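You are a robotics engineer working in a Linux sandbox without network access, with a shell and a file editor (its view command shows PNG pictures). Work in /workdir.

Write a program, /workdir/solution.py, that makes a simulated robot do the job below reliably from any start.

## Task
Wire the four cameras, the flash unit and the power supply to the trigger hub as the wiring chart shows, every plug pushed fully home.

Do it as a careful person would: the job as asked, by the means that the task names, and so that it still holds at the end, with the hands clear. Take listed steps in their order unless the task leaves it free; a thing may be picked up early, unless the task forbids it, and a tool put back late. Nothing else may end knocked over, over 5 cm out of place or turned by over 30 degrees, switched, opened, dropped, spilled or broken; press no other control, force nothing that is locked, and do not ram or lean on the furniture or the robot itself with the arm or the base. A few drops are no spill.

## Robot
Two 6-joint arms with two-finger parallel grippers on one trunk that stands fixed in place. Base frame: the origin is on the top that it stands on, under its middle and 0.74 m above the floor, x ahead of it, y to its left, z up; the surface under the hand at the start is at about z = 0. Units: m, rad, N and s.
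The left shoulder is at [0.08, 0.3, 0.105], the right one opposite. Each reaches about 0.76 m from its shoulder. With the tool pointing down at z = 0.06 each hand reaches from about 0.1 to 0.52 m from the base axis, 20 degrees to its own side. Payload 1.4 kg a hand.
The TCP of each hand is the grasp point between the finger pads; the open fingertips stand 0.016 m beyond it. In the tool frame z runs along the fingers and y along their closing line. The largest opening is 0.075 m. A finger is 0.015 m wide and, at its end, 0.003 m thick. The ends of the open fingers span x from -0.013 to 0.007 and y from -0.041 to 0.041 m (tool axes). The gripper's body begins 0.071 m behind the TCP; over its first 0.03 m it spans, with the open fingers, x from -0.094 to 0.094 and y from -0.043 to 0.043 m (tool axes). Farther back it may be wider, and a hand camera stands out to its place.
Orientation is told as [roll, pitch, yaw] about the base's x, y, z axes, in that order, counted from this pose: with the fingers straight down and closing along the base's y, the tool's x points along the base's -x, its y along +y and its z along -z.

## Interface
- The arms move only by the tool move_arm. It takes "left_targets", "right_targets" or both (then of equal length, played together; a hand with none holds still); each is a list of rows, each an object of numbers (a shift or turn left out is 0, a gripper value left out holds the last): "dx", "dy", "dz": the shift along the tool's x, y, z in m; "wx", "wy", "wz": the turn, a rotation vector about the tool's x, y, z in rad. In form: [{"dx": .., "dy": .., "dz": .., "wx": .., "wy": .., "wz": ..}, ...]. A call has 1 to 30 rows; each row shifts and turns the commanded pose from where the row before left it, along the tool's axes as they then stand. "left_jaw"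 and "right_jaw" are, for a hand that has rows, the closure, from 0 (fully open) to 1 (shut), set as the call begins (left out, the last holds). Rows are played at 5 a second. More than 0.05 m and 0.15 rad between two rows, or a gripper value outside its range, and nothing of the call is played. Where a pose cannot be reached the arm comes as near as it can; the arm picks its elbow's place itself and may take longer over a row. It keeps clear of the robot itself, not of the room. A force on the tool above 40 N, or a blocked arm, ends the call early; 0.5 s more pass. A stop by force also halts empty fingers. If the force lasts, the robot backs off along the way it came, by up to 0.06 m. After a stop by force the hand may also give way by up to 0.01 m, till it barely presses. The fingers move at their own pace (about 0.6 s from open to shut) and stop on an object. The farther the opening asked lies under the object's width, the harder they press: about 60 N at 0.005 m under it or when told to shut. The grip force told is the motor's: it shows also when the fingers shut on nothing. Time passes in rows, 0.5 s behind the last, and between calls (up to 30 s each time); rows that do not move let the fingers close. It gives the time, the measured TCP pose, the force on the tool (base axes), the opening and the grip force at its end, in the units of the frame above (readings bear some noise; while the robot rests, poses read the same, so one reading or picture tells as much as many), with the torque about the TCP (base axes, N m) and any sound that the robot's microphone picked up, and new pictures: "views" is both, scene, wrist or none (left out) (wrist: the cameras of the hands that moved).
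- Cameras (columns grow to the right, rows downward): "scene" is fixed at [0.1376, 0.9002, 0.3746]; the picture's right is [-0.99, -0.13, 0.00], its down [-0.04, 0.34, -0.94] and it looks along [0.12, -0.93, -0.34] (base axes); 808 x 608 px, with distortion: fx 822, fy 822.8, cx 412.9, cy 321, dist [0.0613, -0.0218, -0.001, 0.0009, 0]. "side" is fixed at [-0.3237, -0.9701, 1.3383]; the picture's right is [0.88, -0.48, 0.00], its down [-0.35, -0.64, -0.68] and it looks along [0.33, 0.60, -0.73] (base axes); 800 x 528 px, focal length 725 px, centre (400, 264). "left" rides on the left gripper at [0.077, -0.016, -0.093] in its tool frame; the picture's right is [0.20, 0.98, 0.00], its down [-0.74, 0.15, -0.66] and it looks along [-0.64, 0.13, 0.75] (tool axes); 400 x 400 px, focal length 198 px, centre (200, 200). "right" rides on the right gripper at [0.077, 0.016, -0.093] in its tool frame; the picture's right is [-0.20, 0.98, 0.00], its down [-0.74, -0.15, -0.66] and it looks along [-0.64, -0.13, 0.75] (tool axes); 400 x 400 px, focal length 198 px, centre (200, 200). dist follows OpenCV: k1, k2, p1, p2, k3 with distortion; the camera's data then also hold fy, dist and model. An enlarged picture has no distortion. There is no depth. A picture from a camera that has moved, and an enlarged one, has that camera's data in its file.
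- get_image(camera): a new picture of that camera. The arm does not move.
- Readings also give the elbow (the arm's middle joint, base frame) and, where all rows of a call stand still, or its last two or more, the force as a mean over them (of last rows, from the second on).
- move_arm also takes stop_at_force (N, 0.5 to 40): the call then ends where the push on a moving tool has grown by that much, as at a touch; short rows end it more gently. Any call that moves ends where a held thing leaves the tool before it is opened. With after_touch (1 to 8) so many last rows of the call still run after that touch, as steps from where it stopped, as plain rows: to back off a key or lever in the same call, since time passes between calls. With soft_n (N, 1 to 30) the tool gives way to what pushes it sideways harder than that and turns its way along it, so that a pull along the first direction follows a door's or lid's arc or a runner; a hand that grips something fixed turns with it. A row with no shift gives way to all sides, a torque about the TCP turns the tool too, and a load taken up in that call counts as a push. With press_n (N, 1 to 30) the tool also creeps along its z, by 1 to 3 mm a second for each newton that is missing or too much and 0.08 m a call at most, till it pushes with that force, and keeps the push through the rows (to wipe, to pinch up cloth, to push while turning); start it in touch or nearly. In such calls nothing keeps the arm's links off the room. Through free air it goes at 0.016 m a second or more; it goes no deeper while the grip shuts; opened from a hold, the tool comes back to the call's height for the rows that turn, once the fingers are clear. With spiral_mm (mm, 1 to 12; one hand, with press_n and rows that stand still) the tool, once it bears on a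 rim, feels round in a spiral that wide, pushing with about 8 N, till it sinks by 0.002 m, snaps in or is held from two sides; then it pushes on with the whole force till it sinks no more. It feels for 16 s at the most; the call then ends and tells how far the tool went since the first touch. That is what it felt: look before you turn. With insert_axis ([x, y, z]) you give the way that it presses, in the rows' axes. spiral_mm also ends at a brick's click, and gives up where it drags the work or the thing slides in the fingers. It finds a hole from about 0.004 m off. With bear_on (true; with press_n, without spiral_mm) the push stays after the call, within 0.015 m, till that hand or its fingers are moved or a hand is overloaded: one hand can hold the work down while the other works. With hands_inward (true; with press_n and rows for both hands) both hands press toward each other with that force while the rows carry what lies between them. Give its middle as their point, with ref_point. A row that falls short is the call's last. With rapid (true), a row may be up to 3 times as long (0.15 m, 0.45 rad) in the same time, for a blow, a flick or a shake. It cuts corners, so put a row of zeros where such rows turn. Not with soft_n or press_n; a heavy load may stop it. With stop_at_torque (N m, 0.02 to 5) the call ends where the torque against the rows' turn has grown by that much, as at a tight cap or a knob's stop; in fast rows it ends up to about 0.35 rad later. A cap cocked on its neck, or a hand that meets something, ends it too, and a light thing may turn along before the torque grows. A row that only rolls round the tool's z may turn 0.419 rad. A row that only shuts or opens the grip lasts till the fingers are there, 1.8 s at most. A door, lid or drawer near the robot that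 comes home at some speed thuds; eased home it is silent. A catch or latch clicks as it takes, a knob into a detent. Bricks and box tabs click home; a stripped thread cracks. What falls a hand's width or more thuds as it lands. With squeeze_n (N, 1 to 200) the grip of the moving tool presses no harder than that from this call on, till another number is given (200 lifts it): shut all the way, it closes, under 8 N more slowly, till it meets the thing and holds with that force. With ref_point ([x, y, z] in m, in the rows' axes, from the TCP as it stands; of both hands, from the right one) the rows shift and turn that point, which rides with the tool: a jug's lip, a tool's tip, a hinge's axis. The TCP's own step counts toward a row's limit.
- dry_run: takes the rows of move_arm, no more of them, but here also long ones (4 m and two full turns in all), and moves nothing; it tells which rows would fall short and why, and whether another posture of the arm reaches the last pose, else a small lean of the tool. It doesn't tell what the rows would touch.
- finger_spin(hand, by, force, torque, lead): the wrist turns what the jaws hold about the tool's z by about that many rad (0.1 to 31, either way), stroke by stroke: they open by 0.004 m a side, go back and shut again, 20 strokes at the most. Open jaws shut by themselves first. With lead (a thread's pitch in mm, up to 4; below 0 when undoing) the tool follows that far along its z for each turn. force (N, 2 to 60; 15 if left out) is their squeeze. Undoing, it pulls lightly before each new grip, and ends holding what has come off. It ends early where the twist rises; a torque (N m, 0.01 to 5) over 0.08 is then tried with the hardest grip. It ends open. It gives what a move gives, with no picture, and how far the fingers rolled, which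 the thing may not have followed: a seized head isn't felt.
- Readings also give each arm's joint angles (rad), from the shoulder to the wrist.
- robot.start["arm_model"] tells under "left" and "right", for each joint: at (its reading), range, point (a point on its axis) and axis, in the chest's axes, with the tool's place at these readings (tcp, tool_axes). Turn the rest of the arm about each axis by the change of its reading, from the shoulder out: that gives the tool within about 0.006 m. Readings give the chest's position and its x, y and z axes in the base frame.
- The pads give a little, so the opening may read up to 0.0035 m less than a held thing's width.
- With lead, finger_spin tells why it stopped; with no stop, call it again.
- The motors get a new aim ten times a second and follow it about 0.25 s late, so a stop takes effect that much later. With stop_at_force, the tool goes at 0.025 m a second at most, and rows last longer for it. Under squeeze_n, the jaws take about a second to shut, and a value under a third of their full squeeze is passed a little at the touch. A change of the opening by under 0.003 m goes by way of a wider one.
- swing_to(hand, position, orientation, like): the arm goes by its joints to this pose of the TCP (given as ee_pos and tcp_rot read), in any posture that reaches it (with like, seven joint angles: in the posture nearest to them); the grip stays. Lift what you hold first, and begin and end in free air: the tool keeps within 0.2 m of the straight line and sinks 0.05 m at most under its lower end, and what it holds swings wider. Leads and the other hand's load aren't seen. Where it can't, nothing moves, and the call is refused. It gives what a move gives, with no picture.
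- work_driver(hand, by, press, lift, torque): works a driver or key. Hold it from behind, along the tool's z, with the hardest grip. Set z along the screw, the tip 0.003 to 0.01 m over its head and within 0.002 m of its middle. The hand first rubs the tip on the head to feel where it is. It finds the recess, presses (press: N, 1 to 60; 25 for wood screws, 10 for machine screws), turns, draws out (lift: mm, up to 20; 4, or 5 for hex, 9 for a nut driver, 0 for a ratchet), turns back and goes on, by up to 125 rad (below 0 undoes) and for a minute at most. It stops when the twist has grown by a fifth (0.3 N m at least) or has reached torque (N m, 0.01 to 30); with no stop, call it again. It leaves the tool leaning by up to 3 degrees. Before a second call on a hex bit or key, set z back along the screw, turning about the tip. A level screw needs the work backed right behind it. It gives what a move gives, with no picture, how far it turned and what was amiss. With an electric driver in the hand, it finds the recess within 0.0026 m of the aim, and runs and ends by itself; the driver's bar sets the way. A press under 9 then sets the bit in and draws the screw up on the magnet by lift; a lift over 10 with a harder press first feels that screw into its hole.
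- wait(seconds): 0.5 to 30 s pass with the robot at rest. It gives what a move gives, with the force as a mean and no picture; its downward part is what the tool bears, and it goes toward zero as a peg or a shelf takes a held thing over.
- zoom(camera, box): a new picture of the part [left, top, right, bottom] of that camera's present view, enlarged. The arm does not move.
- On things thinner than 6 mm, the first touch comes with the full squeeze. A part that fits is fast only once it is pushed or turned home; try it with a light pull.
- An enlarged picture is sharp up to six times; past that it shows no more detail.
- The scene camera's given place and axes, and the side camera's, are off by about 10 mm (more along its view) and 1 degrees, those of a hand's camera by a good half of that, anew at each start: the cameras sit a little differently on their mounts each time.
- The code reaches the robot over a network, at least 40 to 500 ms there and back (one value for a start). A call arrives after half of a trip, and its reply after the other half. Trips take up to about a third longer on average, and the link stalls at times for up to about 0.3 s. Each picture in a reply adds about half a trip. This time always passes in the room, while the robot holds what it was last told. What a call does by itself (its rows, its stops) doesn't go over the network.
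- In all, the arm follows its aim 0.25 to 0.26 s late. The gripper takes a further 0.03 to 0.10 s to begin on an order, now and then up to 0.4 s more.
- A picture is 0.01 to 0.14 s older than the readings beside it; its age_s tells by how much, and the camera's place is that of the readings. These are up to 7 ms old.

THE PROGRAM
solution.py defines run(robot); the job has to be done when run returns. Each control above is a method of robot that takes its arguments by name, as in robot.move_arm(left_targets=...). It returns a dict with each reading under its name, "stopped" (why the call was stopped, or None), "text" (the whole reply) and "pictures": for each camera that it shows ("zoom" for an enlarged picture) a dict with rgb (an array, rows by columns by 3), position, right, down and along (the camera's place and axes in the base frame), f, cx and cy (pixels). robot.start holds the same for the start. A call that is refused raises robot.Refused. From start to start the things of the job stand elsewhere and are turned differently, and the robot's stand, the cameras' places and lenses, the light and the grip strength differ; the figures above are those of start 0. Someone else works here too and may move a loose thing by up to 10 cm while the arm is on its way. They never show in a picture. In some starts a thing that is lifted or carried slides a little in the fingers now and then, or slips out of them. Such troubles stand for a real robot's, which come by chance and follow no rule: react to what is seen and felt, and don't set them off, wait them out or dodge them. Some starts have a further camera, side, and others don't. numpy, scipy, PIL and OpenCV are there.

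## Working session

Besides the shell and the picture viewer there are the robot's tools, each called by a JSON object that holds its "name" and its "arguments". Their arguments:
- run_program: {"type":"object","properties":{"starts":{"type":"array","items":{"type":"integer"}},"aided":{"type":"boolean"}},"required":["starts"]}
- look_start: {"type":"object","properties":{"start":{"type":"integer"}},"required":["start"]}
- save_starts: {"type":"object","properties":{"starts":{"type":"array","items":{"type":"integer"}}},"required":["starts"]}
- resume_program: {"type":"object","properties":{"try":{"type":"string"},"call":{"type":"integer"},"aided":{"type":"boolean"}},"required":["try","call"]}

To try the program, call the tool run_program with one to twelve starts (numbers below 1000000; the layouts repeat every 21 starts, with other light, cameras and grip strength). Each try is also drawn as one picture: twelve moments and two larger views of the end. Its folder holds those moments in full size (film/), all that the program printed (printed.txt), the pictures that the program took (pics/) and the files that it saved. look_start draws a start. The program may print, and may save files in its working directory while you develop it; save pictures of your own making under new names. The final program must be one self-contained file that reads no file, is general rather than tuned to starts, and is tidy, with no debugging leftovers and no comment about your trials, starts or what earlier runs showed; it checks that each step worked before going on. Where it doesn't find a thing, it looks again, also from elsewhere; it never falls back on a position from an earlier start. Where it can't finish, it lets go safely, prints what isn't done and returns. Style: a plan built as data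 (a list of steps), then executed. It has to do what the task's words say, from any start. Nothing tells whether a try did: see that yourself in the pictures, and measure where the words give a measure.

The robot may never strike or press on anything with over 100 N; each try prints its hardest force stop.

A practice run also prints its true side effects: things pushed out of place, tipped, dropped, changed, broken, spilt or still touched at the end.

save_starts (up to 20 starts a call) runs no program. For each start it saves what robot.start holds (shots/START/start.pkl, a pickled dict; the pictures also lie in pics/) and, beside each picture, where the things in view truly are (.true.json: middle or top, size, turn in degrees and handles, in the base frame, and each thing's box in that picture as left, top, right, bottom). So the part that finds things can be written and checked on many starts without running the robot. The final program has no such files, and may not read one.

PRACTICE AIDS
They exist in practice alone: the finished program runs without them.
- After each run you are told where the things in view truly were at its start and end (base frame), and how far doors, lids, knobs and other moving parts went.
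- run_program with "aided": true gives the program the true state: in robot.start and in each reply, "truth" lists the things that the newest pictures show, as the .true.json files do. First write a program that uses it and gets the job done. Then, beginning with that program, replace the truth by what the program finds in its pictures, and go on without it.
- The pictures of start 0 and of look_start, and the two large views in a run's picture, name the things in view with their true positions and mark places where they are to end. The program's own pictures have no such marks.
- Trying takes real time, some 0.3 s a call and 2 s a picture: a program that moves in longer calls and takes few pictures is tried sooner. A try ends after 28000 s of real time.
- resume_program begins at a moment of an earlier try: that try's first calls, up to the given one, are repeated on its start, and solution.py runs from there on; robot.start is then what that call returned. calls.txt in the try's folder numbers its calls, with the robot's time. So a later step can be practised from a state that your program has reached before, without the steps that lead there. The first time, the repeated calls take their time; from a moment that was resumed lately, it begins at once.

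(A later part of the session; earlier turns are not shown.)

View /workdir/v/a.png

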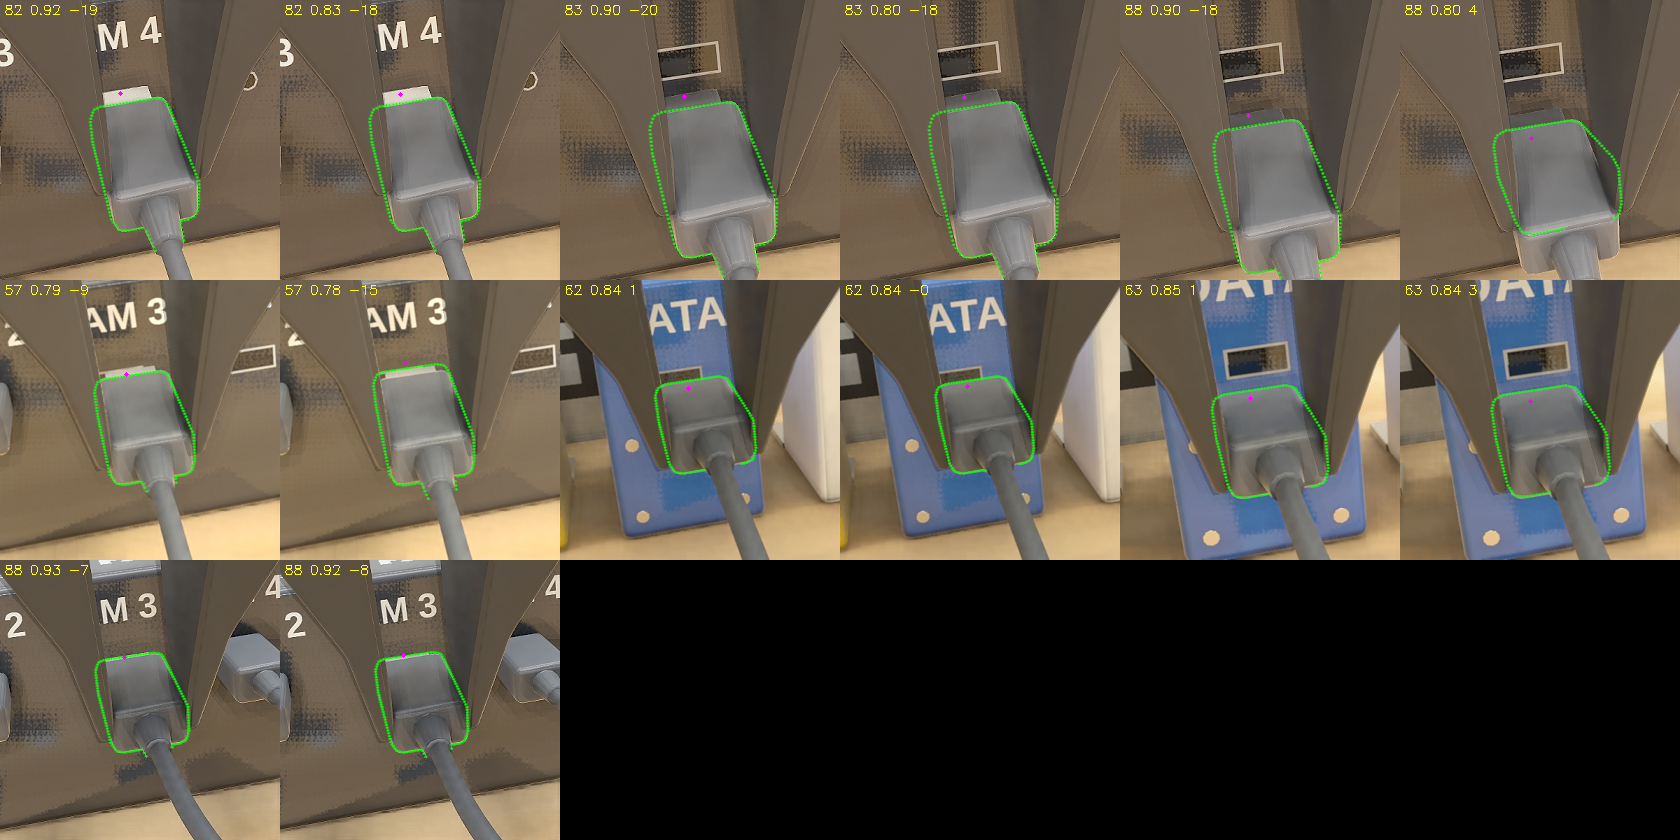

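```bash
cd /workdir && ls && wc -l src/*.py && cat src/h_job.py
```

```text
__pycache__
ba0.py
ba1.py
ba2.py
chk.py
dev.py
e1.py
e2.py
e3.py
e4.py
ed.py
kin.py
lib0.py
lib1.py
maps.py
mk.sh
mont.py
old
ortho.py
pics
pk.py
runs
shots
sm.sh
solution.py
src
start0
t1.py
t10.py
t11.py
t2.py
t3.py
t4.py
t5.py
t50.py
t6.py
t7.py
t8.py
t9.py
u1.py
u10.py
u11.py
u12.py
u13.py
u14.py
u15.py
u16.py
u17.py
u18.py
u19.py
u2.py
u20.py
u21.py
u22.py
u23.py
u24.py
u25.py
u26.py
u27.py
u28.py
u29.py
u3.py
u30.py
u31.py
u32.py
u33.py
u34.py
u35.py
u36.py
u37.py
u38.py
u39.py
u4.py
u40.py
u41.py
u42.py
u43.py
u44.py
u45.py
u46.py
u47.py
u48.py
u49.py
u5.py
u50.py
u51.py
u6.py
u60.py
u61.py
u62.py
u63.py
u7.py
u8.py
u9.py
v
x1.py
x2.py
x3.py
x4.py
x5.py
x6.py
x7.py
x8.py
xdev.py
xlib.py
  217 src/a_geometry.py
  157 src/b_hand.py
  156 src/c_calib.py
  179 src/d_row.py
  158 src/e_table.py
  125 src/f_plug.py
  376 src/g_work.py
  512 src/h_job.py
 1880 total
# ---------------------------------------------------------------- the job

# Poses of the left hand in the base frame; the right hand's are their mirror images.
ROW_LOOKS = [((0.33, 0.34, 0.13), (0, -0.25, -0.35)), ((0.31, 0.26, 0.09), (0, -0.45, 0.25)),
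             ((0.30, 0.20, 0.20), (0, -0.40, -0.45)), ((0.33, 0.14, 0.09), (0.2, -0.45, 0)),
             ((0.30, 0.06, 0.13), (-0.2, -0.3, 0.5)), ((0.32, 0.0, 0.09), (0, -0.45, -0.5))]
TABLE_LOOKS = [((0.28, 0.03, 0.13), (0, 0, -1.4)), ((0.28, 0.15, 0.15), (0, 0, -1.4)),
               ((0.28, 0.28, 0.15), (0, 0, -1.4)), ((0.28, 0.41, 0.15), (0, 0, -1.3))]
PARKED = ((0.30, 0.38, 0.15), (0, 0, -0.3))
OTHER_LOOKS = [(0, 0, 0), (0.04, 0.04, -0.01), (-0.02, -0.04, -0.02), (0.03, 0.09, 0)]  # shifts for looking again
CHART_LOOKS = [tool_pose((-0.11, y, 0.23), (0, -0.7, 0)) for y in (0.14, 0.07)]  # in the row's frame
FINGER_BOX = (100, 80, 300, 280)
TABLE_AREA = ((-0.34, -0.62), (0.09, 0.62))
DROOP = ((-0.17, -0.145, -0.075, -0.045), (0.003, 0.010, 0.043, SOCKET_HEIGHT))  # x and z along a plugged-in cable


def station(hand, look, shift=0):
    """The true pose of a hand that is sent to a look."""
    position, angles = look
    mirror = np.array([1, hand.side, 1])
    pose = tool_pose((np.array(position) + shift) * mirror, np.array(angles) * mirror * hand.side)
    return hand.chain.true_pose(hand.chain.solve(pose, hand.chain.home))


class Wire:
    """A connection that the chart asks for. Seen from above, its cable will hang as half an ellipse."""

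    def __init__(self, name, device, port):
        self.name, self.kind, self.port = name, port.kind, port
        self.sockets = sorted((device, port), key=lambda socket: -socket.y)
        self.middle = np.array([-BODY - RELIEF, (device.y + port.y) / 2])
        half = abs(device.y - port.y) / 2
        self.axes = np.array([np.sqrt(2 * (CABLE_LENGTH / np.pi) ** 2 - half ** 2), half])
        turns = np.linspace(0, np.pi, 70)
        self.loop = self.middle + self.axes * np.c_[-np.sin(turns), np.cos(turns)]

    def course(self, filled):
        """Points along which the lead hangs when these sockets are filled."""
        ends = [socket.y for socket in self.sockets if socket in filled]
        straight = np.arange(0, BODY + RELIEF if len(ends) == 2 else 0.11, 0.005)
        points = np.array([(-x, y) for y in ends for x in straight]).reshape(-1, 2)
        points = np.r_[points, self.loop] if len(ends) == 2 else points
        return np.c_[points, np.interp(points[:, 0], *DROOP)]

    def blocks(self, plug):
        """Whether this wire's plugs leave the fingers no room to take a loose one."""
        return room_to_take(plug.kind, plug.pose, self.sockets) < min(0.003, room_to_take(plug.kind, plug.pose, ()))

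    def strain(self, other):
        """From 0 on, how taut this wire's cable and another's would be if they were hooked together."""
        return max(np.ptp([socket.y for socket in self.sockets + other.sockets]) - 0.3, 0) / 0.025

    def hindrance(self, plug):
        """How much harder this wire makes it to take a loose plug."""
        inside = np.linalg.norm((plug.middle[:2] - self.middle) / self.axes) < 1
        return (3 * self.blocks(plug) + covered(plug.pose, self.course(self.sockets))
                + covered(plug.pose, self.loop[self.loop[:, 0] < -0.12]) + 0.15 * inside)


def covered(pose, cables):
    """From 1 for a plug right under cables to 0 for one well away from them."""
    return np.exp(-(gap(apply(pose, np.outer(np.linspace(-0.045, 0.005, 8), AHEAD)), cables) / 0.022) ** 2)


def pairings(items):
    """Every way to split an even number of items into pairs."""
    if not items:
        yield []
    for k in range(1, len(items)):
        for rest in pairings(items[1:k] + items[k + 1:]):
            yield [(items[0], items[k]), *rest]


@dataclass
class Lead:
    """A lead as it was first found on the table."""
    plugs: list  # from left to right
    trail: np.ndarray

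    def overlaps(self, other):
        """Whether this lead's cable runs into the other's loop, so that the two may be hooked together."""
        loop = other.trail.astype(np.float32)
        return max(cv2.pointPolygonTest(loop, point.tolist(), True) for point in self.trail) > 0.004


def pair_up(table, plugs):
    """Sort plugs of one kind into leads, by their cables and by how they lie."""
    plugs = sorted(plugs, key=lambda plug: -plug.middle[1])
    arrivals = [table.follow(plug, plugs) for plug in plugs]
    costs, trails = {}, {}
    for i, j in itertools.combinations(range(len(plugs)), 2):
        (forth, trail), (back, other_trail) = arrivals[i][j], arrivals[j][i]
        beside = inverse(plugs[i].pose) @ plugs[j].pose
        unusual = np.hypot(beside[0, 3], abs(beside[1, 3]) - 0.068)
        costs[i, j] = min((forth + back) / 2, 25) + min(unusual / 0.004, 8)
        trails[i, j] = trail if forth < back else other_trail
    say('  pairing', sorted(round(float(sum(costs[pair] for pair in pairs)), 1) for pairs in pairings(list(range(len(plugs)))))[:3])  #DBG
    best = min(pairings(list(range(len(plugs)))), key=lambda pairs: sum(costs[pair] for pair in pairs))
    return [Lead([plugs[i], plugs[j]], trails[i, j]) for i, j in best]


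def find_leads(table):
    """All the leads on the table."""
    leads = []
    for kind in KINDS:
        count = sum(socket.kind is kind for socket in SOCKETS)
        plugs = table.plugs(kind)[:count]
        if len(plugs) < count:
            raise Trouble(f"a {kind.name} plug is not to be seen")
        leads += pair_up(table, plugs)
    return leads


def best_order(wires, leads):
    """The wires with a lead for each, so that few loose plugs get covered by cables and no cable is drawn taut."""
    covers = np.array([[sum(map(wire.hindrance, lead.plugs)) for lead in leads] for wire in wires])
    drag = np.array([[((wire.middle[1] - np.mean([plug.middle[1] for plug in lead.plugs])) / 0.1) ** 2
                      if lead.plugs[0].kind is wire.kind else np.inf for lead in leads] for wire in wires])
    numbers = np.arange(len(wires))
    orders = np.array(list(itertools.permutations(numbers)))
    earlier, later = np.triu_indices(len(wires), 1)
    options = []
    for choice in orders[np.isfinite(drag[numbers, orders].sum(axis=1))]:
        costs = covers[orders[:, earlier], choice[orders[:, later]]].sum(axis=1)
        strain = sum(wires[i].strain(wires[j]) for i, j in zip(earlier, later)
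                     if leads[choice[i]].overlaps(leads[choice[j]]))
        options.append((costs.min() + drag[numbers, choice].sum() + strain, orders[costs.argmin()], choice))
    _, order, choice = min(options, key=lambda option: option[0])
    say('order', round(_, 2), [(wires[i].name.split()[1], round(leads[choice[i]].plugs[0].middle[1] * 1000)) for i in order])  #DBG
    return {wires[i]: leads[choice[i]] for i in order}


def apart(pose, other):
    """How far a plug's middle moves from one pose to the other, with something added for its turn."""
    middles = apply(pose, -BODY / 2 * AHEAD), apply(other, -BODY / 2 * AHEAD)
    return np.linalg.norm(middles[0] - middles[1]) + 0.02 * abs(wrap(heading(pose) - heading(other)))


def mismatch(plug, found):
    """How unlikely it is that something found on the table is this plug."""
    moved = apart(plug.pose, found.pose)
    return (min(moved / 0.005, 2.5) + (moved / 0.07) ** 2) * (1 if plug.seen else 0.3) + 20 * max(0.75 - found.score, 0)


class Job:
    """The steps of the job. Each tells whether it is done or has to be run again."""

    def __init__(self, robot):
        self.hands = [Hand(robot, name) for name in ("left", "right")]
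        self.workers = [Worker(hand) for hand in self.hands]
        self.gripper = {}  # for each hand, a full view in which its open gripper is marked
        self.wires = []
        self.hooked = set()  # wires whose leads overlap though they go to opposite sides of the hub
        self.loose = {}  # the plug on the table for each socket that is empty
        self.filled = {}  # the seat of the plug in each other socket
        self.table, self.table_changed = None, False
        self.doubted = []  # where a closer look showed no plug

    def cables(self, filled):
        return np.concatenate([wire.course(filled) for wire in self.wires])

    # ------------------------------------------------------------ looking

    def park(self, hand):
        if hand.route([above(hand.pose, TRAVEL_HEIGHT), station(hand, PARKED)]) is None:
            hand.ramp(hand.last_high)
        hand.move(above(hand.pose, TRAVEL_HEIGHT))
        hand.move(station(hand, PARKED), opening=FULL_OPENING)

    def look_at_chart(self, hand):
        """Views that have the chart's labels between the open fingers."""
        views = []
        for goal in CHART_LOOKS:
            if hand.can_reach([goal]):
                hand.move(goal)
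                views.append(mask_gripper(hand.view(), self.gripper[hand]))
        keep('chart', views)  #DBG
        self.park(hand)
        return views

    def survey(self, attempt):
        """Calibrate the hands, find the sockets and read the chart."""
        views, close, tips, table = [], [], {}, []
        for hand in self.hands:
            full, zoomed = [], []
            hand.chain.world = np.eye(4)
            hand.move(station(hand, ((0.33, 0.3, 0.14), (0, 0, 0))), opening=FULL_OPENING)
            for look in ROW_LOOKS + TABLE_LOOKS:
                hand.settle(station(hand, look, OTHER_LOOKS[attempt]))
                full.append(hand.view())
                zoomed.append(hand.view(FINGER_BOX))
            self.park(hand)
            full[0].free = (~ndimage.binary_dilation(gripper_silhouette(full), iterations=3)).astype(np.float32)
            self.gripper[hand] = full[0]
            tips[hand.chain] = fingertip_rays(zoomed)
            close += zoomed[:len(ROW_LOOKS)]
            table += full[len(ROW_LOOKS):]
            views += [mask_gripper(view, full[0]) for view in full + zoomed[:len(ROW_LOOKS)]]
        keep('survey', views, list(tips.values()))  #DBG
        find_row(Calibration(views, tips), close)
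        for view in self.gripper.values():
            mask_fingers(view, FULL_OPENING)
        sockets = camera_sockets(views)
        views += self.look_at_chart(self.hands[0])
        wires = [Wire("the power supply", SUPPLY, HUB_POWER), Wire("the flash unit", FLASH, HUB_FLASH)]
        wires += [Wire(f"the {colour} camera", sockets[colour], port)
                  for colour, port in zip(chart_order(views), HUB_PORTS)]
        self.table = TableMap(table, *TABLE_AREA)
        leads = best_order(wires, find_leads(self.table))
        self.wires = list(leads)
        self.hooked = {wire for one, other in itertools.combinations(wires, 2) for wire in (one, other)
                       if one.strain(other) > 0 and leads[one].overlaps(leads[other])}
        say('hooked', [wire.name for wire in self.hooked])  #DBG
        self.loose = {socket: plug for wire, lead in leads.items() for socket, plug in zip(wire.sockets, lead.plugs)}
        keep('table', table, self.table, list(self.loose.values())); say('leads', [(round(s.y * 1000), *np.round(p.middle[:2] * 1000).astype(int).tolist(), round(np.degrees(heading(p.pose))), round(p.score, 2)) for s, p in self.loose.items()])  #DBG
        return True

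    def scan(self, attempt):
        """Look the table over again, unless nothing has changed since the last time."""
        if not self.table_changed:
            return
        views = []
        for hand in self.hands:
            for look in reversed(TABLE_LOOKS):
                goal = station(hand, look, OTHER_LOOKS[attempt // 2 % len(OTHER_LOOKS)])
                hand.move(above(hand.pose, TRAVEL_HEIGHT), goal, opening=FULL_OPENING)
                views.append(mask_gripper(hand.view(), self.gripper[hand]))
            self.park(hand)
        self.track(views)

    def track(self, views):
        """Find the loose plugs again, and tell which is which by where each lay before."""
        self.table, self.table_changed = TableMap(views, *TABLE_AREA), False
        for kind in KINDS:
            known = [plug for plug in self.loose.values() if plug.kind is kind]
            hints = [(plug, 1.15) for plug in known] + [(plug, 0.65) for plug in self.doubted if plug.kind is kind]
            found = self.table.plugs(kind, hints=hints)[:len(known) + 3] if known else []
            costs = [[mismatch(plug, other) for other in found] + [8 if plug.seen else 12] * len(known) for plug in known]
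            for i, j in zip(*linear_sum_assignment(np.reshape(costs, (len(known), len(found) + len(known))))):
                if j < len(found):
                    known[i].pose, known[i].score, known[i].seen = found[j].pose, found[j].score, True
                if j >= len(found) or costs[i][j] > 3: say('   match', kind.name, known[i].middle * 1000, j < len(found), round(costs[i][j], 1))  #DBG
        keep('table', views, self.table, list(self.loose.values())); say('leads', [(round(s.y * 1000), *np.round(p.middle[:2] * 1000).astype(int).tolist(), round(np.degrees(heading(p.pose))), round(p.score, 2)) for s, p in self.loose.items()])  #DBG

    # ------------------------------------------------------------ choosing

    def begins_at_hub(self, wire):
        """Whether a lead's end for the hub goes in first, lest the other end drag it into a hook."""
        return (wire in self.hooked
                and np.sign(wire.port.y) * (wire.port.y - self.loose[wire.port].middle[1]) < 0.045)

    def next_sockets(self, wire):
        """The sockets with which a wire can go on, the better one first.

        A plug that is carried past its partner would turn the lead over.
        """
        empty = [socket for socket in wire.sockets if socket in self.loose]
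        if len(empty) == 1:
            return empty
        if self.begins_at_hub(wire):
            return [wire.port]
        outward, cost = {}, {}
        for side, socket, other in zip((1, -1), empty, empty[::-1]):
            plug, partner = self.loose[socket], self.loose[other]
            awkward = ((room_to_take(plug.kind, plug.pose, self.filled) < 0.002)
                       + 0.5 * (room_to_take(partner.kind, partner.pose, [socket]) < 0.004)
                       + 0.6 * covered(partner.pose, wire.course([socket])))
            outward[socket] = side * (socket.y - plug.middle[1])
            cost[socket] = abs(outward[socket] - 0.06) + max(-outward[socket], 0) + 0.2 * awkward
        return [socket for socket in sorted(empty, key=cost.get) if outward[socket] >= min(-0.02, max(outward.values()))]

    def can_bring(self, worker, grasp, plug, goal, room=0.002, ask=True):
        """Whether a hand can take a plug in this way and bring it to a goal."""
        start, end = level(plug.pose) @ grasp.tool(plug.kind), goal @ grasp.tool(plug.kind)
        if (room_to_take(plug.kind, level(plug.pose), self.filled, grasp) < room
                or clearance(end, plug.kind.width, ()) < 0.0044):
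            return False
        to_socket = path(start, end, CARRY_HEIGHT) + [shifted(end, HOVER)]
        onward = to_socket if end[2, 3] > 0.035 else [shifted(end, LIFT), end]
        goals = path(worker.hand.pose, start, TRAVEL_HEIGHT) + onward
        return worker.hand.can_reach(goals) if ask else worker.hand.route(goals, 0.1) is not None

    def way(self, plug, goal, grasps, ask=True):
        """The first hand and grasp with which a plug can be brought to a goal, or None."""
        middle = apply(inverse(self.hands[0].chain.world), (plug.middle + goal[:3, 3]) / 2)
        workers = sorted(self.workers, key=lambda worker: -worker.hand.side * middle[1])
        return next(((worker, grasp) for grasp in grasps for worker in workers
                     if self.can_bring(worker, grasp, plug, goal, ask=ask)), None)

    def rest(self, socket, middle):
        """How far beside its lead's other end a socket's plug lies there, and which way its cable will turn it."""
        plug = self.loose[socket]
        partner = next(other for wire in self.wires if socket in wire.sockets for other in wire.sockets if other != socket)
        side = np.sign(socket.y - partner.y)
        if partner in self.loose:
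            return (side * (middle - self.loose[partner].middle)[1],
                    heading(plug.pose) + 5 * (middle - plug.middle) @ level(plug.pose)[:3, 1])
        beside = side * (middle[1] - partner.y)
        return beside, side * np.clip(4.9 * beside - 9.6 * middle[0] - 0.8, -0.3, 1.6)

    def better_spots(self, socket, coming):
        """Poses near that of a socket's plug from which it will be easy to take in its turn, the best first.

        coming are further sockets that will be filled before it.
        """
        plug, spots = self.loose[socket], []
        earlier = itertools.takewhile(lambda wire: socket not in wire.sockets, self.wires)
        filled_then = {*self.filled, *coming, *(other for wire in earlier for other in wire.sockets)}
        cables, cables_then = self.cables(self.filled), self.cables(filled_then)
        others = np.reshape([other.middle for other in self.loose.values() if other is not plug], (-1, 3))
        clutter = ndimage.uniform_filter(sum(self.table.lying.values()), 25)
        for x, y in itertools.product(np.arange(-0.22, -0.055, 0.0125), np.arange(-0.1, 0.11, 0.0125)):
            middle = np.array([x, np.clip(plug.middle[1], -0.35, 0.35) + y, plug.kind.height / 2])
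            shift = middle - plug.middle
            beside, angle = self.rest(socket, middle)
            pose, sprung = plug_pose(middle, np.clip(angle, -0.8, 0.8)), plug_pose(middle - 0.3 * shift, angle)
            trail = plug.middle + np.outer(np.linspace(0.3, 1, 12), shift)
            crossing = max(min(gap(plug.middle[None], cables), 0.015) - gap(trail, cables), 0)
            cost = (np.linalg.norm(shift) / 0.05 + 0.5 * abs(angle) + crossing / 0.003 + covered(sprung, cables_then)
                    + max(0.06 - beside, 0, beside - 0.24) / 0.02 + 3 * self.table.at(clutter, middle[None])[0]
                    + 4 * np.exp(-(gap(trail, others) / 0.035) ** 2))
            if np.linalg.norm(shift) > 0.025:
                spots.append((cost, pose, sprung))
        doubtful = []
        for _, pose, sprung in sorted(spots, key=lambda spot: spot[0]):
            if all(room_to_take(plug.kind, end, filled_then) > 0.006 for end in (pose, sprung)):
                if self.way(Plug(plug.kind, sprung), frame(socket.place), PLUGGING_GRASPS[:2], ask=False):
                    yield pose
                else:
                    doubtful.append(pose)
        yield from doubtful

    # ------------------------------------------------------------ doing

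    def side_step(self, hand, grasp, plug, goal, view, attempt):
        """The best side step that a hand can make in taking a plug, or None if it needs none."""
        tool = level(plug.pose) @ grasp.tool(plug.kind)
        reach = grasp.back + plug.kind.tip if goal[2, 3] > 0.035 else 0.02
        cables = np.concatenate([cable_as_seen(view, plug, wire.kind, wire.course(self.filled)) for wire in self.wires])
        for back, across in side_steps(tool, reach, cables, 0.016 + 0.004 * (attempt % 4), goal):
            start = shifted(tool, back + across)
            if np.allclose(start, tool) or (clearance(start, plug.kind.width, self.filled) > 0
                                            and hand.can_reach([shifted(start, HOVER), start, tool])):
                return back, across
        return None

    def take(self, worker, grasp, plug, goal, attempt):
        """Take a loose plug, if a closer look shows it as it seemed to lie."""
        expected, self.table_changed = plug.pose, True
        pose, view = worker.find(plug, grasp)
        if pose is None or min(self.loose.values(), key=lambda other: apart(other.pose, pose)) is not plug:
            self.doubted = self.doubted[-2:] + [Plug(plug.kind, expected)]
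            plug.seen = False
            raise Trouble("the plug is no longer where it was seen")
        plug.pose = pose
        if apart(pose, expected) > 0.02 or not self.can_bring(worker, grasp, plug, goal, room=0.001):
            self.table_changed = False
            raise Trouble("the plug lies otherwise than it seemed")
        plug.seen, self.doubted = False, []
        side_step = self.side_step(worker.hand, grasp, plug, goal, view, attempt)
        worker.take(pose, grasp, side_step, cable_on_nose(view, plug))

    def rearrange(self, socket, grasps, coming=()):
        """Move a socket's plug to where it is easier to take."""
        plug = self.loose[socket]
        for goal in itertools.islice(self.better_spots(socket, coming), 0, 24, 4):
            way = self.way(plug, goal, grasps)
            if way:
                worker, grasp = way
                say('RELAY', plug.kind.name, plug.middle * 1000, round(np.degrees(heading(plug.pose))), '->', apply(goal, -BODY / 2 * AHEAD) * 1000, round(np.degrees(heading(goal))), worker.hand.name, grasp.pitch, grasp.back, round(grasp.yaw, 1), socket.name)  #DBG
                self.take(worker, grasp, plug, goal, 0)
                worker.lay_down(goal)
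                plug.pose = goal
                return
        self.table_changed = True
        raise Trouble("no hand can take the plug as it lies")

    def make_room(self, attempt, wire):
        """Move aside the other leads' plugs that this wire's would block."""
        self.scan(attempt)
        blocked = [socket for socket, plug in self.loose.items() if socket not in wire.sockets and wire.blocks(plug)]
        if blocked:
            self.rearrange(blocked[attempt % len(blocked)], BODY_GRASPS + CABLE_GRASPS, wire.sockets)
        return not blocked

    def connect(self, attempt, wire, count):
        """Plug in an end of a wire, after which so many of its two are in."""
        if sum(socket in self.filled for socket in wire.sockets) >= count:
            return True
        self.scan(attempt)
        sockets = self.next_sockets(wire)
        socket = sockets[attempt // 4 % len(sockets)]
        plug, goal = self.loose[socket], frame(socket.place)
        way = self.way(plug, goal, PLUGGING_GRASPS)
        if attempt % 4 == 3 or way is None:
            self.rearrange(socket, CABLE_GRASPS + BODY_GRASPS if attempt % 8 == 3 else BODY_GRASPS + CABLE_GRASPS)
            return False
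        worker, grasp = way
        say('PLACE', plug.kind.name, plug.middle * 1000, round(np.degrees(heading(plug.pose))), '->', socket.name, worker.hand.name, grasp.pitch, round(gap(plug.middle[None], self.cables(self.filled)) * 1000))  #DBG
        self.take(worker, grasp, plug, goal, attempt)
        for end in set(wire.sockets) & set(self.loose):
            self.loose[end].seen = False
        if plug.kind is DATA and worker.holds(DATA.height) and worker.lay_flat((-1) ** attempt, self.filled):
            say('TROUBLE laid flat')  #DBG
            return False
        lifted = worker.hand.pose
        try:
            seat = worker.plug_in(socket)
        except Trouble:
            worker.put_back(lifted)
            raise
        self.filled[socket] = seat
        del self.loose[socket]
        worker.let_go()
        self.make_sure(socket)
        return True

    def make_sure(self, socket):
        """Look at a plug that is in, and push it home again unless it stands as it should."""
        seat = self.filled[socket]
        for _ in range(2):
            pose, fit = seat.worker.see_seat(socket.kind, seat)
            if seat.matches(pose, fit):
                if not seat.fit:
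                    seat.plug, seat.fit = pose, fit
                return
            if not seat.worker.press_again(seat, np.clip(seat.plug[0, 3] - pose[0, 3], 0, 0.005)):
                del self.filled[socket]
                self.loose[socket] = Plug(socket.kind, frame((-0.04, socket.y, 0)), seen=False)
                self.table_changed = True
                raise Trouble(f"the plug has come out of {socket.name}")
            seat.worker.let_go()
            seat.fit = 0

    def inspect(self, attempt):
        """Make sure of every plug, after putting back any that has come out."""
        if not all(self.connect(attempt, wire, count) for wire in self.wires for count in (1, 2)):
            return False
        for worker in self.workers:
            for socket in sorted(self.filled, key=lambda socket: socket.y * worker.hand.side):
                if self.filled[socket].worker is worker:
                    self.make_sure(socket)
            self.park(worker.hand)
        return True

    def clear_hands(self):
        """Let go of what is held and take both hands out of the way, if need be by way of the open table."""
        for worker in self.workers:
            hand = worker.hand
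            for attempt in range(5):
                try:
                    if worker.held is not None:
                        worker.let_go()
                    if attempt:
                        hand.move(shifted(hand.pose, (np.clip(-0.1 - hand.pose[0, 3], -0.03, 0.03), 0, 0.005)))
                    if np.linalg.norm(difference(station(hand, PARKED), hand.pose)[:3]) > 0.03:
                        self.park(hand)
                    break
                except Trouble as trouble:
                    print(trouble)
                    say('TROUBLE clearing', trouble)  #DBG


@dataclass
class Step:
    text: str
    action: object
    arguments: tuple = ()
    attempts: int = 16
    needed: bool = True


def attempt_step(job, step):
    """Run a step till it is done. Tells whether it was."""
    for attempt in range(step.attempts):
        try:
            if step.action(attempt, *step.arguments):
                return True
        except Trouble as trouble:
            print(f"{step.text}: {trouble}")
            say('TROUBLE', trouble)  #DBG
        finally:
            job.clear_hands()
    return False


def execute(job, plan):
    """Do the steps in turn. Tells whether all that are needed have been done."""
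    for number, step in enumerate(plan):
        if not attempt_step(job, step) and step.needed:
            print("Not done:", "; ".join(left.text for left in plan[number:] if left.needed))
            say('NOT DONE', len(job.filled))  #DBG
            return False
    return True


def wiring_plan(job):
    """The steps for the leads, one after the other; but hooked leads get their first ends plugged in together."""
    plan, together = [], [wire for wire in job.wires if job.begins_at_hub(wire)]
    for wire in job.wires:
        for begun in together[together.index(wire):] if wire in together else [wire]:
            plan += [Step(f"make room for the lead of {begun.name}", job.make_room, (begun,), attempts=5, needed=False),
                     Step(f"plug in one end of the lead of {begun.name}", job.connect, (begun, 1))]
        plan.append(Step(f"plug in the other end of the lead of {wire.name}", job.connect, (wire, 2)))
    return plan + [Step("make sure that every plug is still home", job.inspect)]


def run(robot):
    job = Job(robot)
    survey = Step("find the sockets, the chart and the leads, to wire the hub", job.survey, attempts=3)
    if execute(job, [survey]) and execute(job, wiring_plan(job)):
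        print("All six leads are plugged in.")
```

```bash
cd /workdir && cat src/g_work.py
```

```text
# ---------------------------------------------------------------- handling a plug

TRAVEL_HEIGHT, CARRY_HEIGHT, AISLE = 0.11, 0.085, -0.05
HOVER = 0.07 * UP  # from a grasp to where the hand looks at the plug
LIFT = 0.012 * UP  # enough to pass over the plugs on the table
FINGER_ROOM = 10 * MM  # by how much the fingers open wider than a plug
EMPTY = 0.3 * MM  # shut fingers read less than this with nothing between them
LIGHT_PUSH = 4  # N
FLEX = 0.28 * MM  # what the arm yields for each newton of push, unseen by its readings
SEARCH = [(0, 0), (0, 0), (0, -1.5), (0, 1.5), (1.5, 0), (-1.5, 0), (0, 0), (1.6, 1.6), (-1.6, -1.6),
          (-1.6, 1.6), (1.6, -1.6), (0, 3), (0, -3), (3, 0), (-3, 0)]  # mm left and up
FIXTURES = [((0, ROW_ENDS[0], -1), (0.09, ROW_ENDS[1], 0.085)),
            ((-0.002, ROW_ENDS[0], -1), (0.09, FLASH.y + 0.035, 0.13)),
            ((CHART_DEPTH - 0.03, -0.26, -1), (0.3, 0.26, 0.4))]
PLUGGED_SIZES = np.array([(37, 9, 7), (60, 4, 7)]) * MM  # length, half width and half height: plug, stiff end of cable


@dataclass(frozen=True)
class Grasp:
    """A way to hold a plug. The fingers lean forward, which keeps them off the devices."""
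    pitch: float
    back: float  # how far behind the body's front the fingers' near corners take hold
    yaw: float = 0.0

    def tool(self, kind):
        """The tool's frame in the plug's."""
        corner = (-self.back, 0, -kind.height / 2 + 1.2 * MM)
        return tool_pose(corner, (0, self.pitch, self.yaw)) @ frame(-FINGERTIP)


PLUGGING_GRASPS = [Grasp(-0.5, 0.026), Grasp(-0.6, 0.026), Grasp(-0.44, 0.026)]
BODY_GRASPS = [Grasp(-0.5, 0.026), Grasp(-0.25, 0.022), Grasp(0, 0.02), Grasp(0, 0.008, np.pi),
               Grasp(-0.4, 0.003, np.pi)]
CABLE_GRASPS = [Grasp(pitch, back, yaw) for yaw in (0, 0.4, -0.4, 0.8, -0.8)
                for back in (0.05, 0.063, 0.076) for pitch in (-0.5, 0)]


def clearance(tool, opening, filled):
    """How far the gripper stays from the devices, the plugs that are in and the start of their cables."""
    fingers = np.linspace(*finger_sections(opening)[:, :, 1::2], 9)
    fingers = np.linspace(fingers[:, :, 0], fingers[:, :, 1], 5)
    fingers = np.linspace(fingers[:, :, :-1], fingers[:, :, 1:], 7).reshape(-1, 3)
    body = list(itertools.product(np.linspace(-0.094, 0.094, 9), np.linspace(-0.043, 0.043, 5), [-0.071]))
    points = apply(tool, np.r_[fingers, body])
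    boxes = FIXTURES + [(socket.place - size, socket.place + size * (0, 1, 1))
                        for socket in filled for size in PLUGGED_SIZES]
    return min(np.maximum(low - points, points - high).max(axis=1).min() for low, high in boxes)


def room_to_take(kind, pose, filled, grasp=PLUGGING_GRASPS[0]):
    return clearance(pose @ grasp.tool(kind), kind.width + FINGER_ROOM, filled)


def gap(points, others):
    """How near two sets of points come to each other, seen from above."""
    return np.linalg.norm(points[:, None, :2] - others[:, :2], axis=2).min(initial=1)


def side_steps(tool, reach, cables, margin, goal):
    """Shifts back and across from a grasp, the best first, at which fingers and plug miss the hanging cables.

    reach is how far the plug stands out ahead of the fingers. There are none if no cable is near.
    """
    ahead, corner = np.cross(tool[:3, 1], UP), apply(tool, FINGERTIP)
    spine = corner + np.outer(np.linspace(0, reach, 12), ahead)
    if gap(spine, cables) > margin + 0.012:
        return []
    # Fingers that slide in from behind would shove a cable that crosses there against the plug.
    crossed_behind = gap(corner - np.outer(np.linspace(0.008, 0.035, 10), ahead), cables) < 0.004
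    onward = unit(goal[:3, 3] - tool[:3, 3])

    def cost(step):
        back, across = step
        return (0.1 * np.linalg.norm(back) + 0.2 * np.linalg.norm(across) - 0.1 * across @ onward
                - min(gap(spine + back + across, cables), margin))

    return sorted(itertools.product(np.outer([0] if crossed_behind else np.arange(0, 0.065, 0.005), -ahead),
                                    np.outer(np.linspace(-0.021, 0.021, 15), tool[:3, 1])), key=cost)


def above(pose, height):
    return shifted(pose, max(height - pose[2, 3], 0) * UP)


def path(start, goal, height):
    """Poses that lead up, along in front of the devices, and down to the goal."""
    ends = above(start, height), above(goal, height)
    aisle = [shifted(end, min(AISLE - end[0, 3], 0) * AHEAD) for end in ends]
    return [ends[0], *aisle, ends[1], goal]


@dataclass
class Seat:
    """How a plug and the hand stood when the plug had been pushed home."""
    worker: object
    tool: np.ndarray
    plug: np.ndarray
    fit: float = 0.0  # how well the plug showed there; 0 as long as it has only been felt

    def matches(self, pose, fit):
        """Whether a plug that is seen at this pose is still home."""
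        least = max(self.plug[0, 3] - 1.1 * MM, -1.3 * MM) if self.fit else -2.5 * MM
        tilt = turn_vector(inverse(self.plug) @ pose)[1]
        return pose[0, 3] > least and max(abs(heading(pose)), abs(tilt)) < 0.044 and fit > max(0.7 * self.fit, 0.45)


class Worker:
    """A hand that takes plugs from the table and pushes them home."""

    def __init__(self, hand):
        self.hand = hand
        self.kind = None
        self.held = None  # the held plug's frame in the tool's
        self.depth = 0.0  # the x at which this hand has felt the devices' faces

    def look(self, pose, half=42):
        """An enlarged picture of a plug's surroundings."""
        return mask_fingers(self.hand.close_up(apply(pose, -BODY / 2 * AHEAD), half), self.hand.opening)

    def hover(self, kind, tool):
        """Go, ready to close on a plug, to above this pose."""
        self.kind = kind
        self.hand.settle(*path(self.hand.pose, shifted(tool, HOVER), TRAVEL_HEIGHT), opening=kind.width + FINGER_ROOM)

    # ------------------------------------------------------------ taking

    def find(self, plug, grasp):
        """Look from close above for a loose plug. Gives its pose, or None, and the view."""
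        self.hover(plug.kind, level(plug.pose) @ grasp.tool(plug.kind))
        view = self.look(plug.pose, 45)
        return find_plug(view, plug), view

    def part_cables(self, pose, tool, back, across):
        """Come down clear of the hanging cables and push them off the plug, first sideways and then ahead."""
        hand, width = self.hand, self.kind.width + FINGER_ROOM
        top = apply(pose, plug_parts(self.kind)[0])[:, 2].max()
        back = unit(back) * max(np.linalg.norm(back) - 0.02, 0)  # the fingers are shorter than a plug
        over = shifted(tool, back + (top + 0.003 - apply(tool, FINGERTIP)[2]) * UP)
        hand.grip(0)
        hand.glide(shifted(tool, HOVER + back + across), shifted(over, across), over, step=0.01)
        say('   parted', np.linalg.norm(back) * 1000, across * 1000, (hand.pose[:3, 3] - over[:3, 3]) * 1000, hand.force)  #DBG
        if back.any():
            hand.grip(width + 0.006)
            hand.move(shifted(tool, back + 0.005 * UP), shifted(tool, 0.005 * UP), step=0.008)
        hand.grip(width)

    def take(self, pose, grasp, side_step, crossed):
        """Close the fingers on the plug below the hand and lift it, by way of a side step if there is one.

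        A plug that is crossed by a cable is first drawn out from under it.
        """
        hand, tool = self.hand, grasp.tool(self.kind)

        def resting(pose):
            """The level pose that is as high as the plug where the fingers hold it."""
            rise = np.clip(-0.02 * pose[2, 0], self.kind.height / 2 - 0.0015 - pose[2, 3], 0.005)
            return shifted(level(pose), rise * UP)

        if side_step:
            self.part_cables(pose, resting(pose) @ tool, *side_step)
        beyond = np.zeros(3)
        for _ in range(3):
            goal = resting(pose) @ tool
            hand.glide(shifted(goal, beyond), step=0.02)
            beyond = np.clip(beyond + 0.8 * (goal - hand.pose)[:3, 3], -0.005, 0.005)
            view = self.look(pose)
            seen, fit = fit_plug([view], self.kind, pose, (0.002, 0.002, 0.0015, 0.1, 0.04, 0.06))
            pose = seen if fit > 0.3 else pose
            off = (inverse(resting(pose)) @ hand.pose @ inverse(tool))[:3, 3]
            say('   down', off * 1000, 'z', round(pose[2, 3] * 1000, 1), round(fit, 2), hand.force, beyond * 1000); keep('down', view, self.kind, seen)  #DBG
            if np.linalg.norm(off * (1, 0.6, 1)) < 0.0025:
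                break
        if np.any(np.abs(off) > (0.008, 0.008, 0.0055)):
            raise Trouble("something is in the fingers' way")
        self.held = inverse(tool) @ frame(-off * (1, 0, 1))
        hand.grip(0)
        say('   closed', round(hand.opening * 1000, 1), hand.force)  #DBG
        if hand.opening > self.kind.width + 0.5 * MM:
            self.take_higher()
        if not EMPTY < hand.opening < self.kind.width + 0.5 * MM:
            raise Trouble("the fingers did not get hold of the plug alone")
        way_out = [shifted(resting(pose) @ inverse(self.held), LIFT)]
        if side_step:
            back, across = side_step
            to_aisle = min(AISLE - self.tip[0] - back[0], 0) * AHEAD
            way_out += [shifted(way_out[0], back), shifted(way_out[0], back + across + to_aisle)]
        elif crossed:
            drawn = [shifted(way_out[0], rise - 0.035 * level(pose)[:3, 0]) for rise in (-0.8 * LIFT, 0)]
            way_out = drawn if hand.can_reach(drawn) else way_out
            say('   DRAWN', len(way_out))  #DBG
        hand.move(*way_out, step=0.01)

    def take_higher(self):
        """Close the fingers again, over a cable that lies beside the plug."""
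        hand = self.hand
        plug = hand.pose @ self.held
        hand.grip(hand.opening + 0.006)
        hand.glide(shifted(hand.pose, 0.005 * UP))
        self.held = inverse(hand.pose) @ plug
        hand.grip(0)
        say('   closed higher', round(hand.opening * 1000, 1), hand.force)  #DBG

    def holds(self, width):
        return abs(self.hand.opening - width + 1.2 * MM) < 1.3 * MM

    def slide(self, view=None):
        """By how much a view shows the plug to have moved in the fingers."""
        view = view or self.look(self.hand.pose @ self.held)
        slides = [(0, 0, 0), (0.005, 0, 0), (-0.005, 0, 0), (0, 0.004, -0.2), (0, -0.004, 0.2)]
        fits = [fit_plug([view], self.kind, view.tool @ self.held @ nudge([x, 0, z, 0, tilt, 0]),
                         (0.002, 0.0004, 0.002, 0.015, 0.05, 0.01)) for x, z, tilt in slides]
        pose, fit = max(fits, key=lambda option: option[1] + 0.1 * (option is fits[0]))
        say('   held', show(inverse(view.tool @ self.held) @ pose), [round(f[1], 2) for f in fits]); keep('held', view, self.kind, pose)  #DBG
        return inverse(view.tool @ self.held) @ pose

    def measure_held(self, view=None):
        """Find out how the plug sits in the fingers."""
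        def size(slide):
            return np.linalg.norm(slide[:3, 3]) + 0.015 * np.linalg.norm(turn_vector(slide))

        if not self.holds(self.kind.width):
            raise Trouble("the fingers do not hold the plug by its sides")
        slide, higher = self.slide(view), shifted(self.hand.pose, 0.015 * UP)
        if size(slide) > 0.0022 and self.hand.route([higher]):  # edges behind the plug may have misled the fit
            self.hand.move(higher, step=0.01)
            slide = min(slide, self.slide(), key=size)
            say('   SECOND look', show(slide))  #DBG
        self.held = self.held @ slide

    def carry(self, pose):
        """Bring the held plug to a pose."""
        self.hand.move(*path(self.hand.pose, pose @ inverse(self.held), CARRY_HEIGHT), step=0.025)

    def lay_down(self, pose):
        """Bring the lifted plug to a pose on the table near by."""
        goal = shifted(pose, 0.002 * UP) @ inverse(self.held)
        self.hand.move(shifted(goal, LIFT), goal, step=0.012)

    def put_back(self, lifted):
        """Take the plug, if it is still held, back down to where the hand had just lifted it."""
        if self.hand.opening > EMPTY:
            way = path(self.hand.pose, lifted, CARRY_HEIGHT) if self.hand.pose[2, 3] > 0.035 else []
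            self.hand.move(*way, shifted(lifted, -0.8 * LIFT), step=0.025)

    def lay_flat(self, first_side, filled):
        """Tip a lifted plug that stood on its narrow side so far that it falls flat when it is let go."""
        plug = self.hand.pose @ self.held
        for side in (first_side, -first_side):
            goals = [shifted(plug, height * UP) @ frame(rotation=turn(roll * side * AHEAD)) @ inverse(self.held)
                     for height, roll in ((0.013, 0), (0.013, 0.8), (0, 0.8))]
            if clearance(goals[-1], 0.03, filled) > 0.002 and self.hand.can_reach(goals):
                self.hand.move(*goals, step=0.012)
                return True
        return False

    def let_go(self):
        """Open the fingers a little and draw them back."""
        hand, self.held = self.hand, None
        hand.grip(min(hand.opening + FINGER_ROOM, 0.035))
        hand.move(shifted(hand.pose, -0.03 * hand.pose[:3, 2]), step=0.02)

    # ------------------------------------------------------------ plugging in

    def tool_at(self, tip):
        """The tool's pose at which the held plug points straight at the row with its tip there."""
        return frame(tip - self.kind.tip * AHEAD) @ inverse(self.held)

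    @property
    def tip(self):
        return apply(self.hand.pose @ self.held, self.kind.tip * AHEAD)

    def check_hold(self, socket, view=None):
        self.measure_held(view)
        if clearance(frame(socket.place) @ inverse(self.held), self.hand.opening, ()) < 0.0005:
            raise Trouble("the plug sits too deep in the fingers")

    def sight(self, socket):
        """Look at a socket over the held plug. Gives the eye's place and the ray, 1 long in x."""
        hand, place = self.hand, socket.place + self.depth * AHEAD
        eye = (inverse(self.held) @ hand.chain.mount)[:3, 3] - self.kind.tip * AHEAD
        over = np.array([-0.010 - self.kind.tip, 0, 0.015]) - eye
        hand.settle(self.tool_at(place - eye - over * (0.012 - eye[0]) / over[0]), step=0.02, laden=True)
        view = self.look(hand.pose @ self.held @ frame(0.01 * AHEAD), 36)
        self.check_hold(socket, view)
        pitch = 0.1 * MM
        steps = np.arange(-140, 141) * pitch
        points = grid(socket.place, np.outer(steps, UP), np.outer(steps, LEFT))
        likeness, shown = socket_likeness(view, points, socket.kind, pitch)
        best = peak(likeness * np.exp(-np.sum((points - socket.place) ** 2, axis=2) / 0.009 ** 2))
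        say('   socket', (points[best] - socket.place) * 1000, round(float(likeness[best]), 2), round(float(shown[best]), 2)); keep('socket', view, socket, points[best])  #DBG
        ray = (points[best] if likeness[best] > 0.3 else socket.place) - view.eye
        return view.eye, ray / ray[0]

    def line_up(self, tip):
        for _ in range(3):
            self.hand.settle(self.tool_at(tip), step=0.005, laden=True)
            say('   line up', (self.tip - tip) * 1000)  #DBG
            if np.linalg.norm((self.tip - tip)[1:]) < 1.0 * MM:
                break

    def press(self, aim, force):
        """Give the plug a short push, from an aim at which it just touches. Tells how deep its tip then is."""
        newton = self.hand.lean(AHEAD, apply(self.held, self.kind.tip * AHEAD))
        rise = np.linspace(LIGHT_PUSH, force, int((force - LIGHT_PUSH) / 3) + 2)
        self.hand.play([aim + push * newton for push in (*rise, *rise[::-1])])
        say('     F', force, self.tip * 1000, self.hand.force, self.hand.snapped)  #DBG
        return self.tip[0] - LIGHT_PUSH * FLEX

    def push(self, place):
        """Push the plug at this place of the face. Tells whether it snapped home."""
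        hand, point = self.hand, apply(self.held, self.kind.tip * AHEAD)
        self.line_up(place - 0.005 * AHEAD)
        newton = hand.lean(AHEAD, point)
        way = hand.plan([self.tool_at(place + 0.0015 * AHEAD)], step=0.0013)
        hand.snapped = False
        hand.play(hand.shiver(way + [way[-1] + push * newton for push in np.linspace(0.5, 2.5, 5)], point))
        say('   touch', (self.tip - place) * 1000, hand.force, hand.snapped)  #DBG
        touched = self.press(way[-1], LIGHT_PUSH + 1)
        if self.press(way[-1], 13) < touched + 1.2 * MM and not hand.snapped:
            self.depth = touched
        else:
            with contextlib.suppress(Trouble):  # a hard push may be ended as a blocked arm
                for force in (18, 22, 26, 28, 30):
                    if not hand.snapped:
                        self.press(way[-1], force)
        if hand.snapped:
            return True
        for pull in (0, 4, 8, 14, 20):
            hand.ramp(way[0] - pull * newton)
            if self.tip[0] < self.depth - 0.001:
                break
        return False

    def plug_in(self, socket):
        """Carry the held plug to its socket and push it home."""
        self.check_hold(socket)
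        self.carry(frame(socket.place - (self.kind.tip + 0.03) * AHEAD))
        self.check_hold(socket)
        for number, (left, up) in enumerate(SEARCH):
            if number % 3 == 0:
                eye, ray = self.sight(socket)
            say('  try', number, left, up, 'depth', round(self.depth * 1000, 1))  #DBG
            if self.push(eye + ray * (self.depth - eye[0]) + (0, left * MM, up * MM)):
                self.hand.ramp(self.hand.angles)
                say('  HOME', socket.name, 'after', number + 1)  #DBG
                return Seat(self, self.hand.pose, self.hand.pose @ self.held)
        raise Trouble(f"the plug did not go into {socket.name}")

    # ------------------------------------------------------------ checking

    def see_seat(self, kind, seat):
        """The pose of a plug in its socket, and how well that fits."""
        self.hover(kind, seat.tool)
        view, loose = self.look(seat.plug, 30), 0.0003 if seat.fit else 0.002
        pose, fit = fit_plug([view], kind, seat.plug, (0.002, 0.002, loose, 0.03, 0.05, 0.06))
        say('   seat', seat.plug[:3, 3] * 1000, show(inverse(seat.plug) @ pose), round(seat.fit, 2), round(fit, 2)); keep('seat', view, kind, pose)  #DBG
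        return pose, fit

    def press_again(self, seat, out):
        """Push home a plug below the hand that has come out by so much. Tells whether it was still there."""
        hand = self.hand
        hand.settle(shifted(seat.tool, -out * AHEAD), step=0.02)
        self.held, hand.snapped = inverse(seat.tool) @ seat.plug, False
        hand.grip(0)
        if not self.holds(self.kind.width):
            return False
        aim = hand.angles_at(seat.tool)
        for force in (12, 19):
            self.press(aim, force)
        hand.ramp(hand.angles)
        say('   PRESSED again', (hand.pose[:3, 3] - seat.tool[:3, 3]) * 1000, hand.snapped)  #DBG
        if hand.pose[0, 3] < seat.tool[0, 3] - 0.002:
            raise Trouble("the plug did not go home again")
        return True
```

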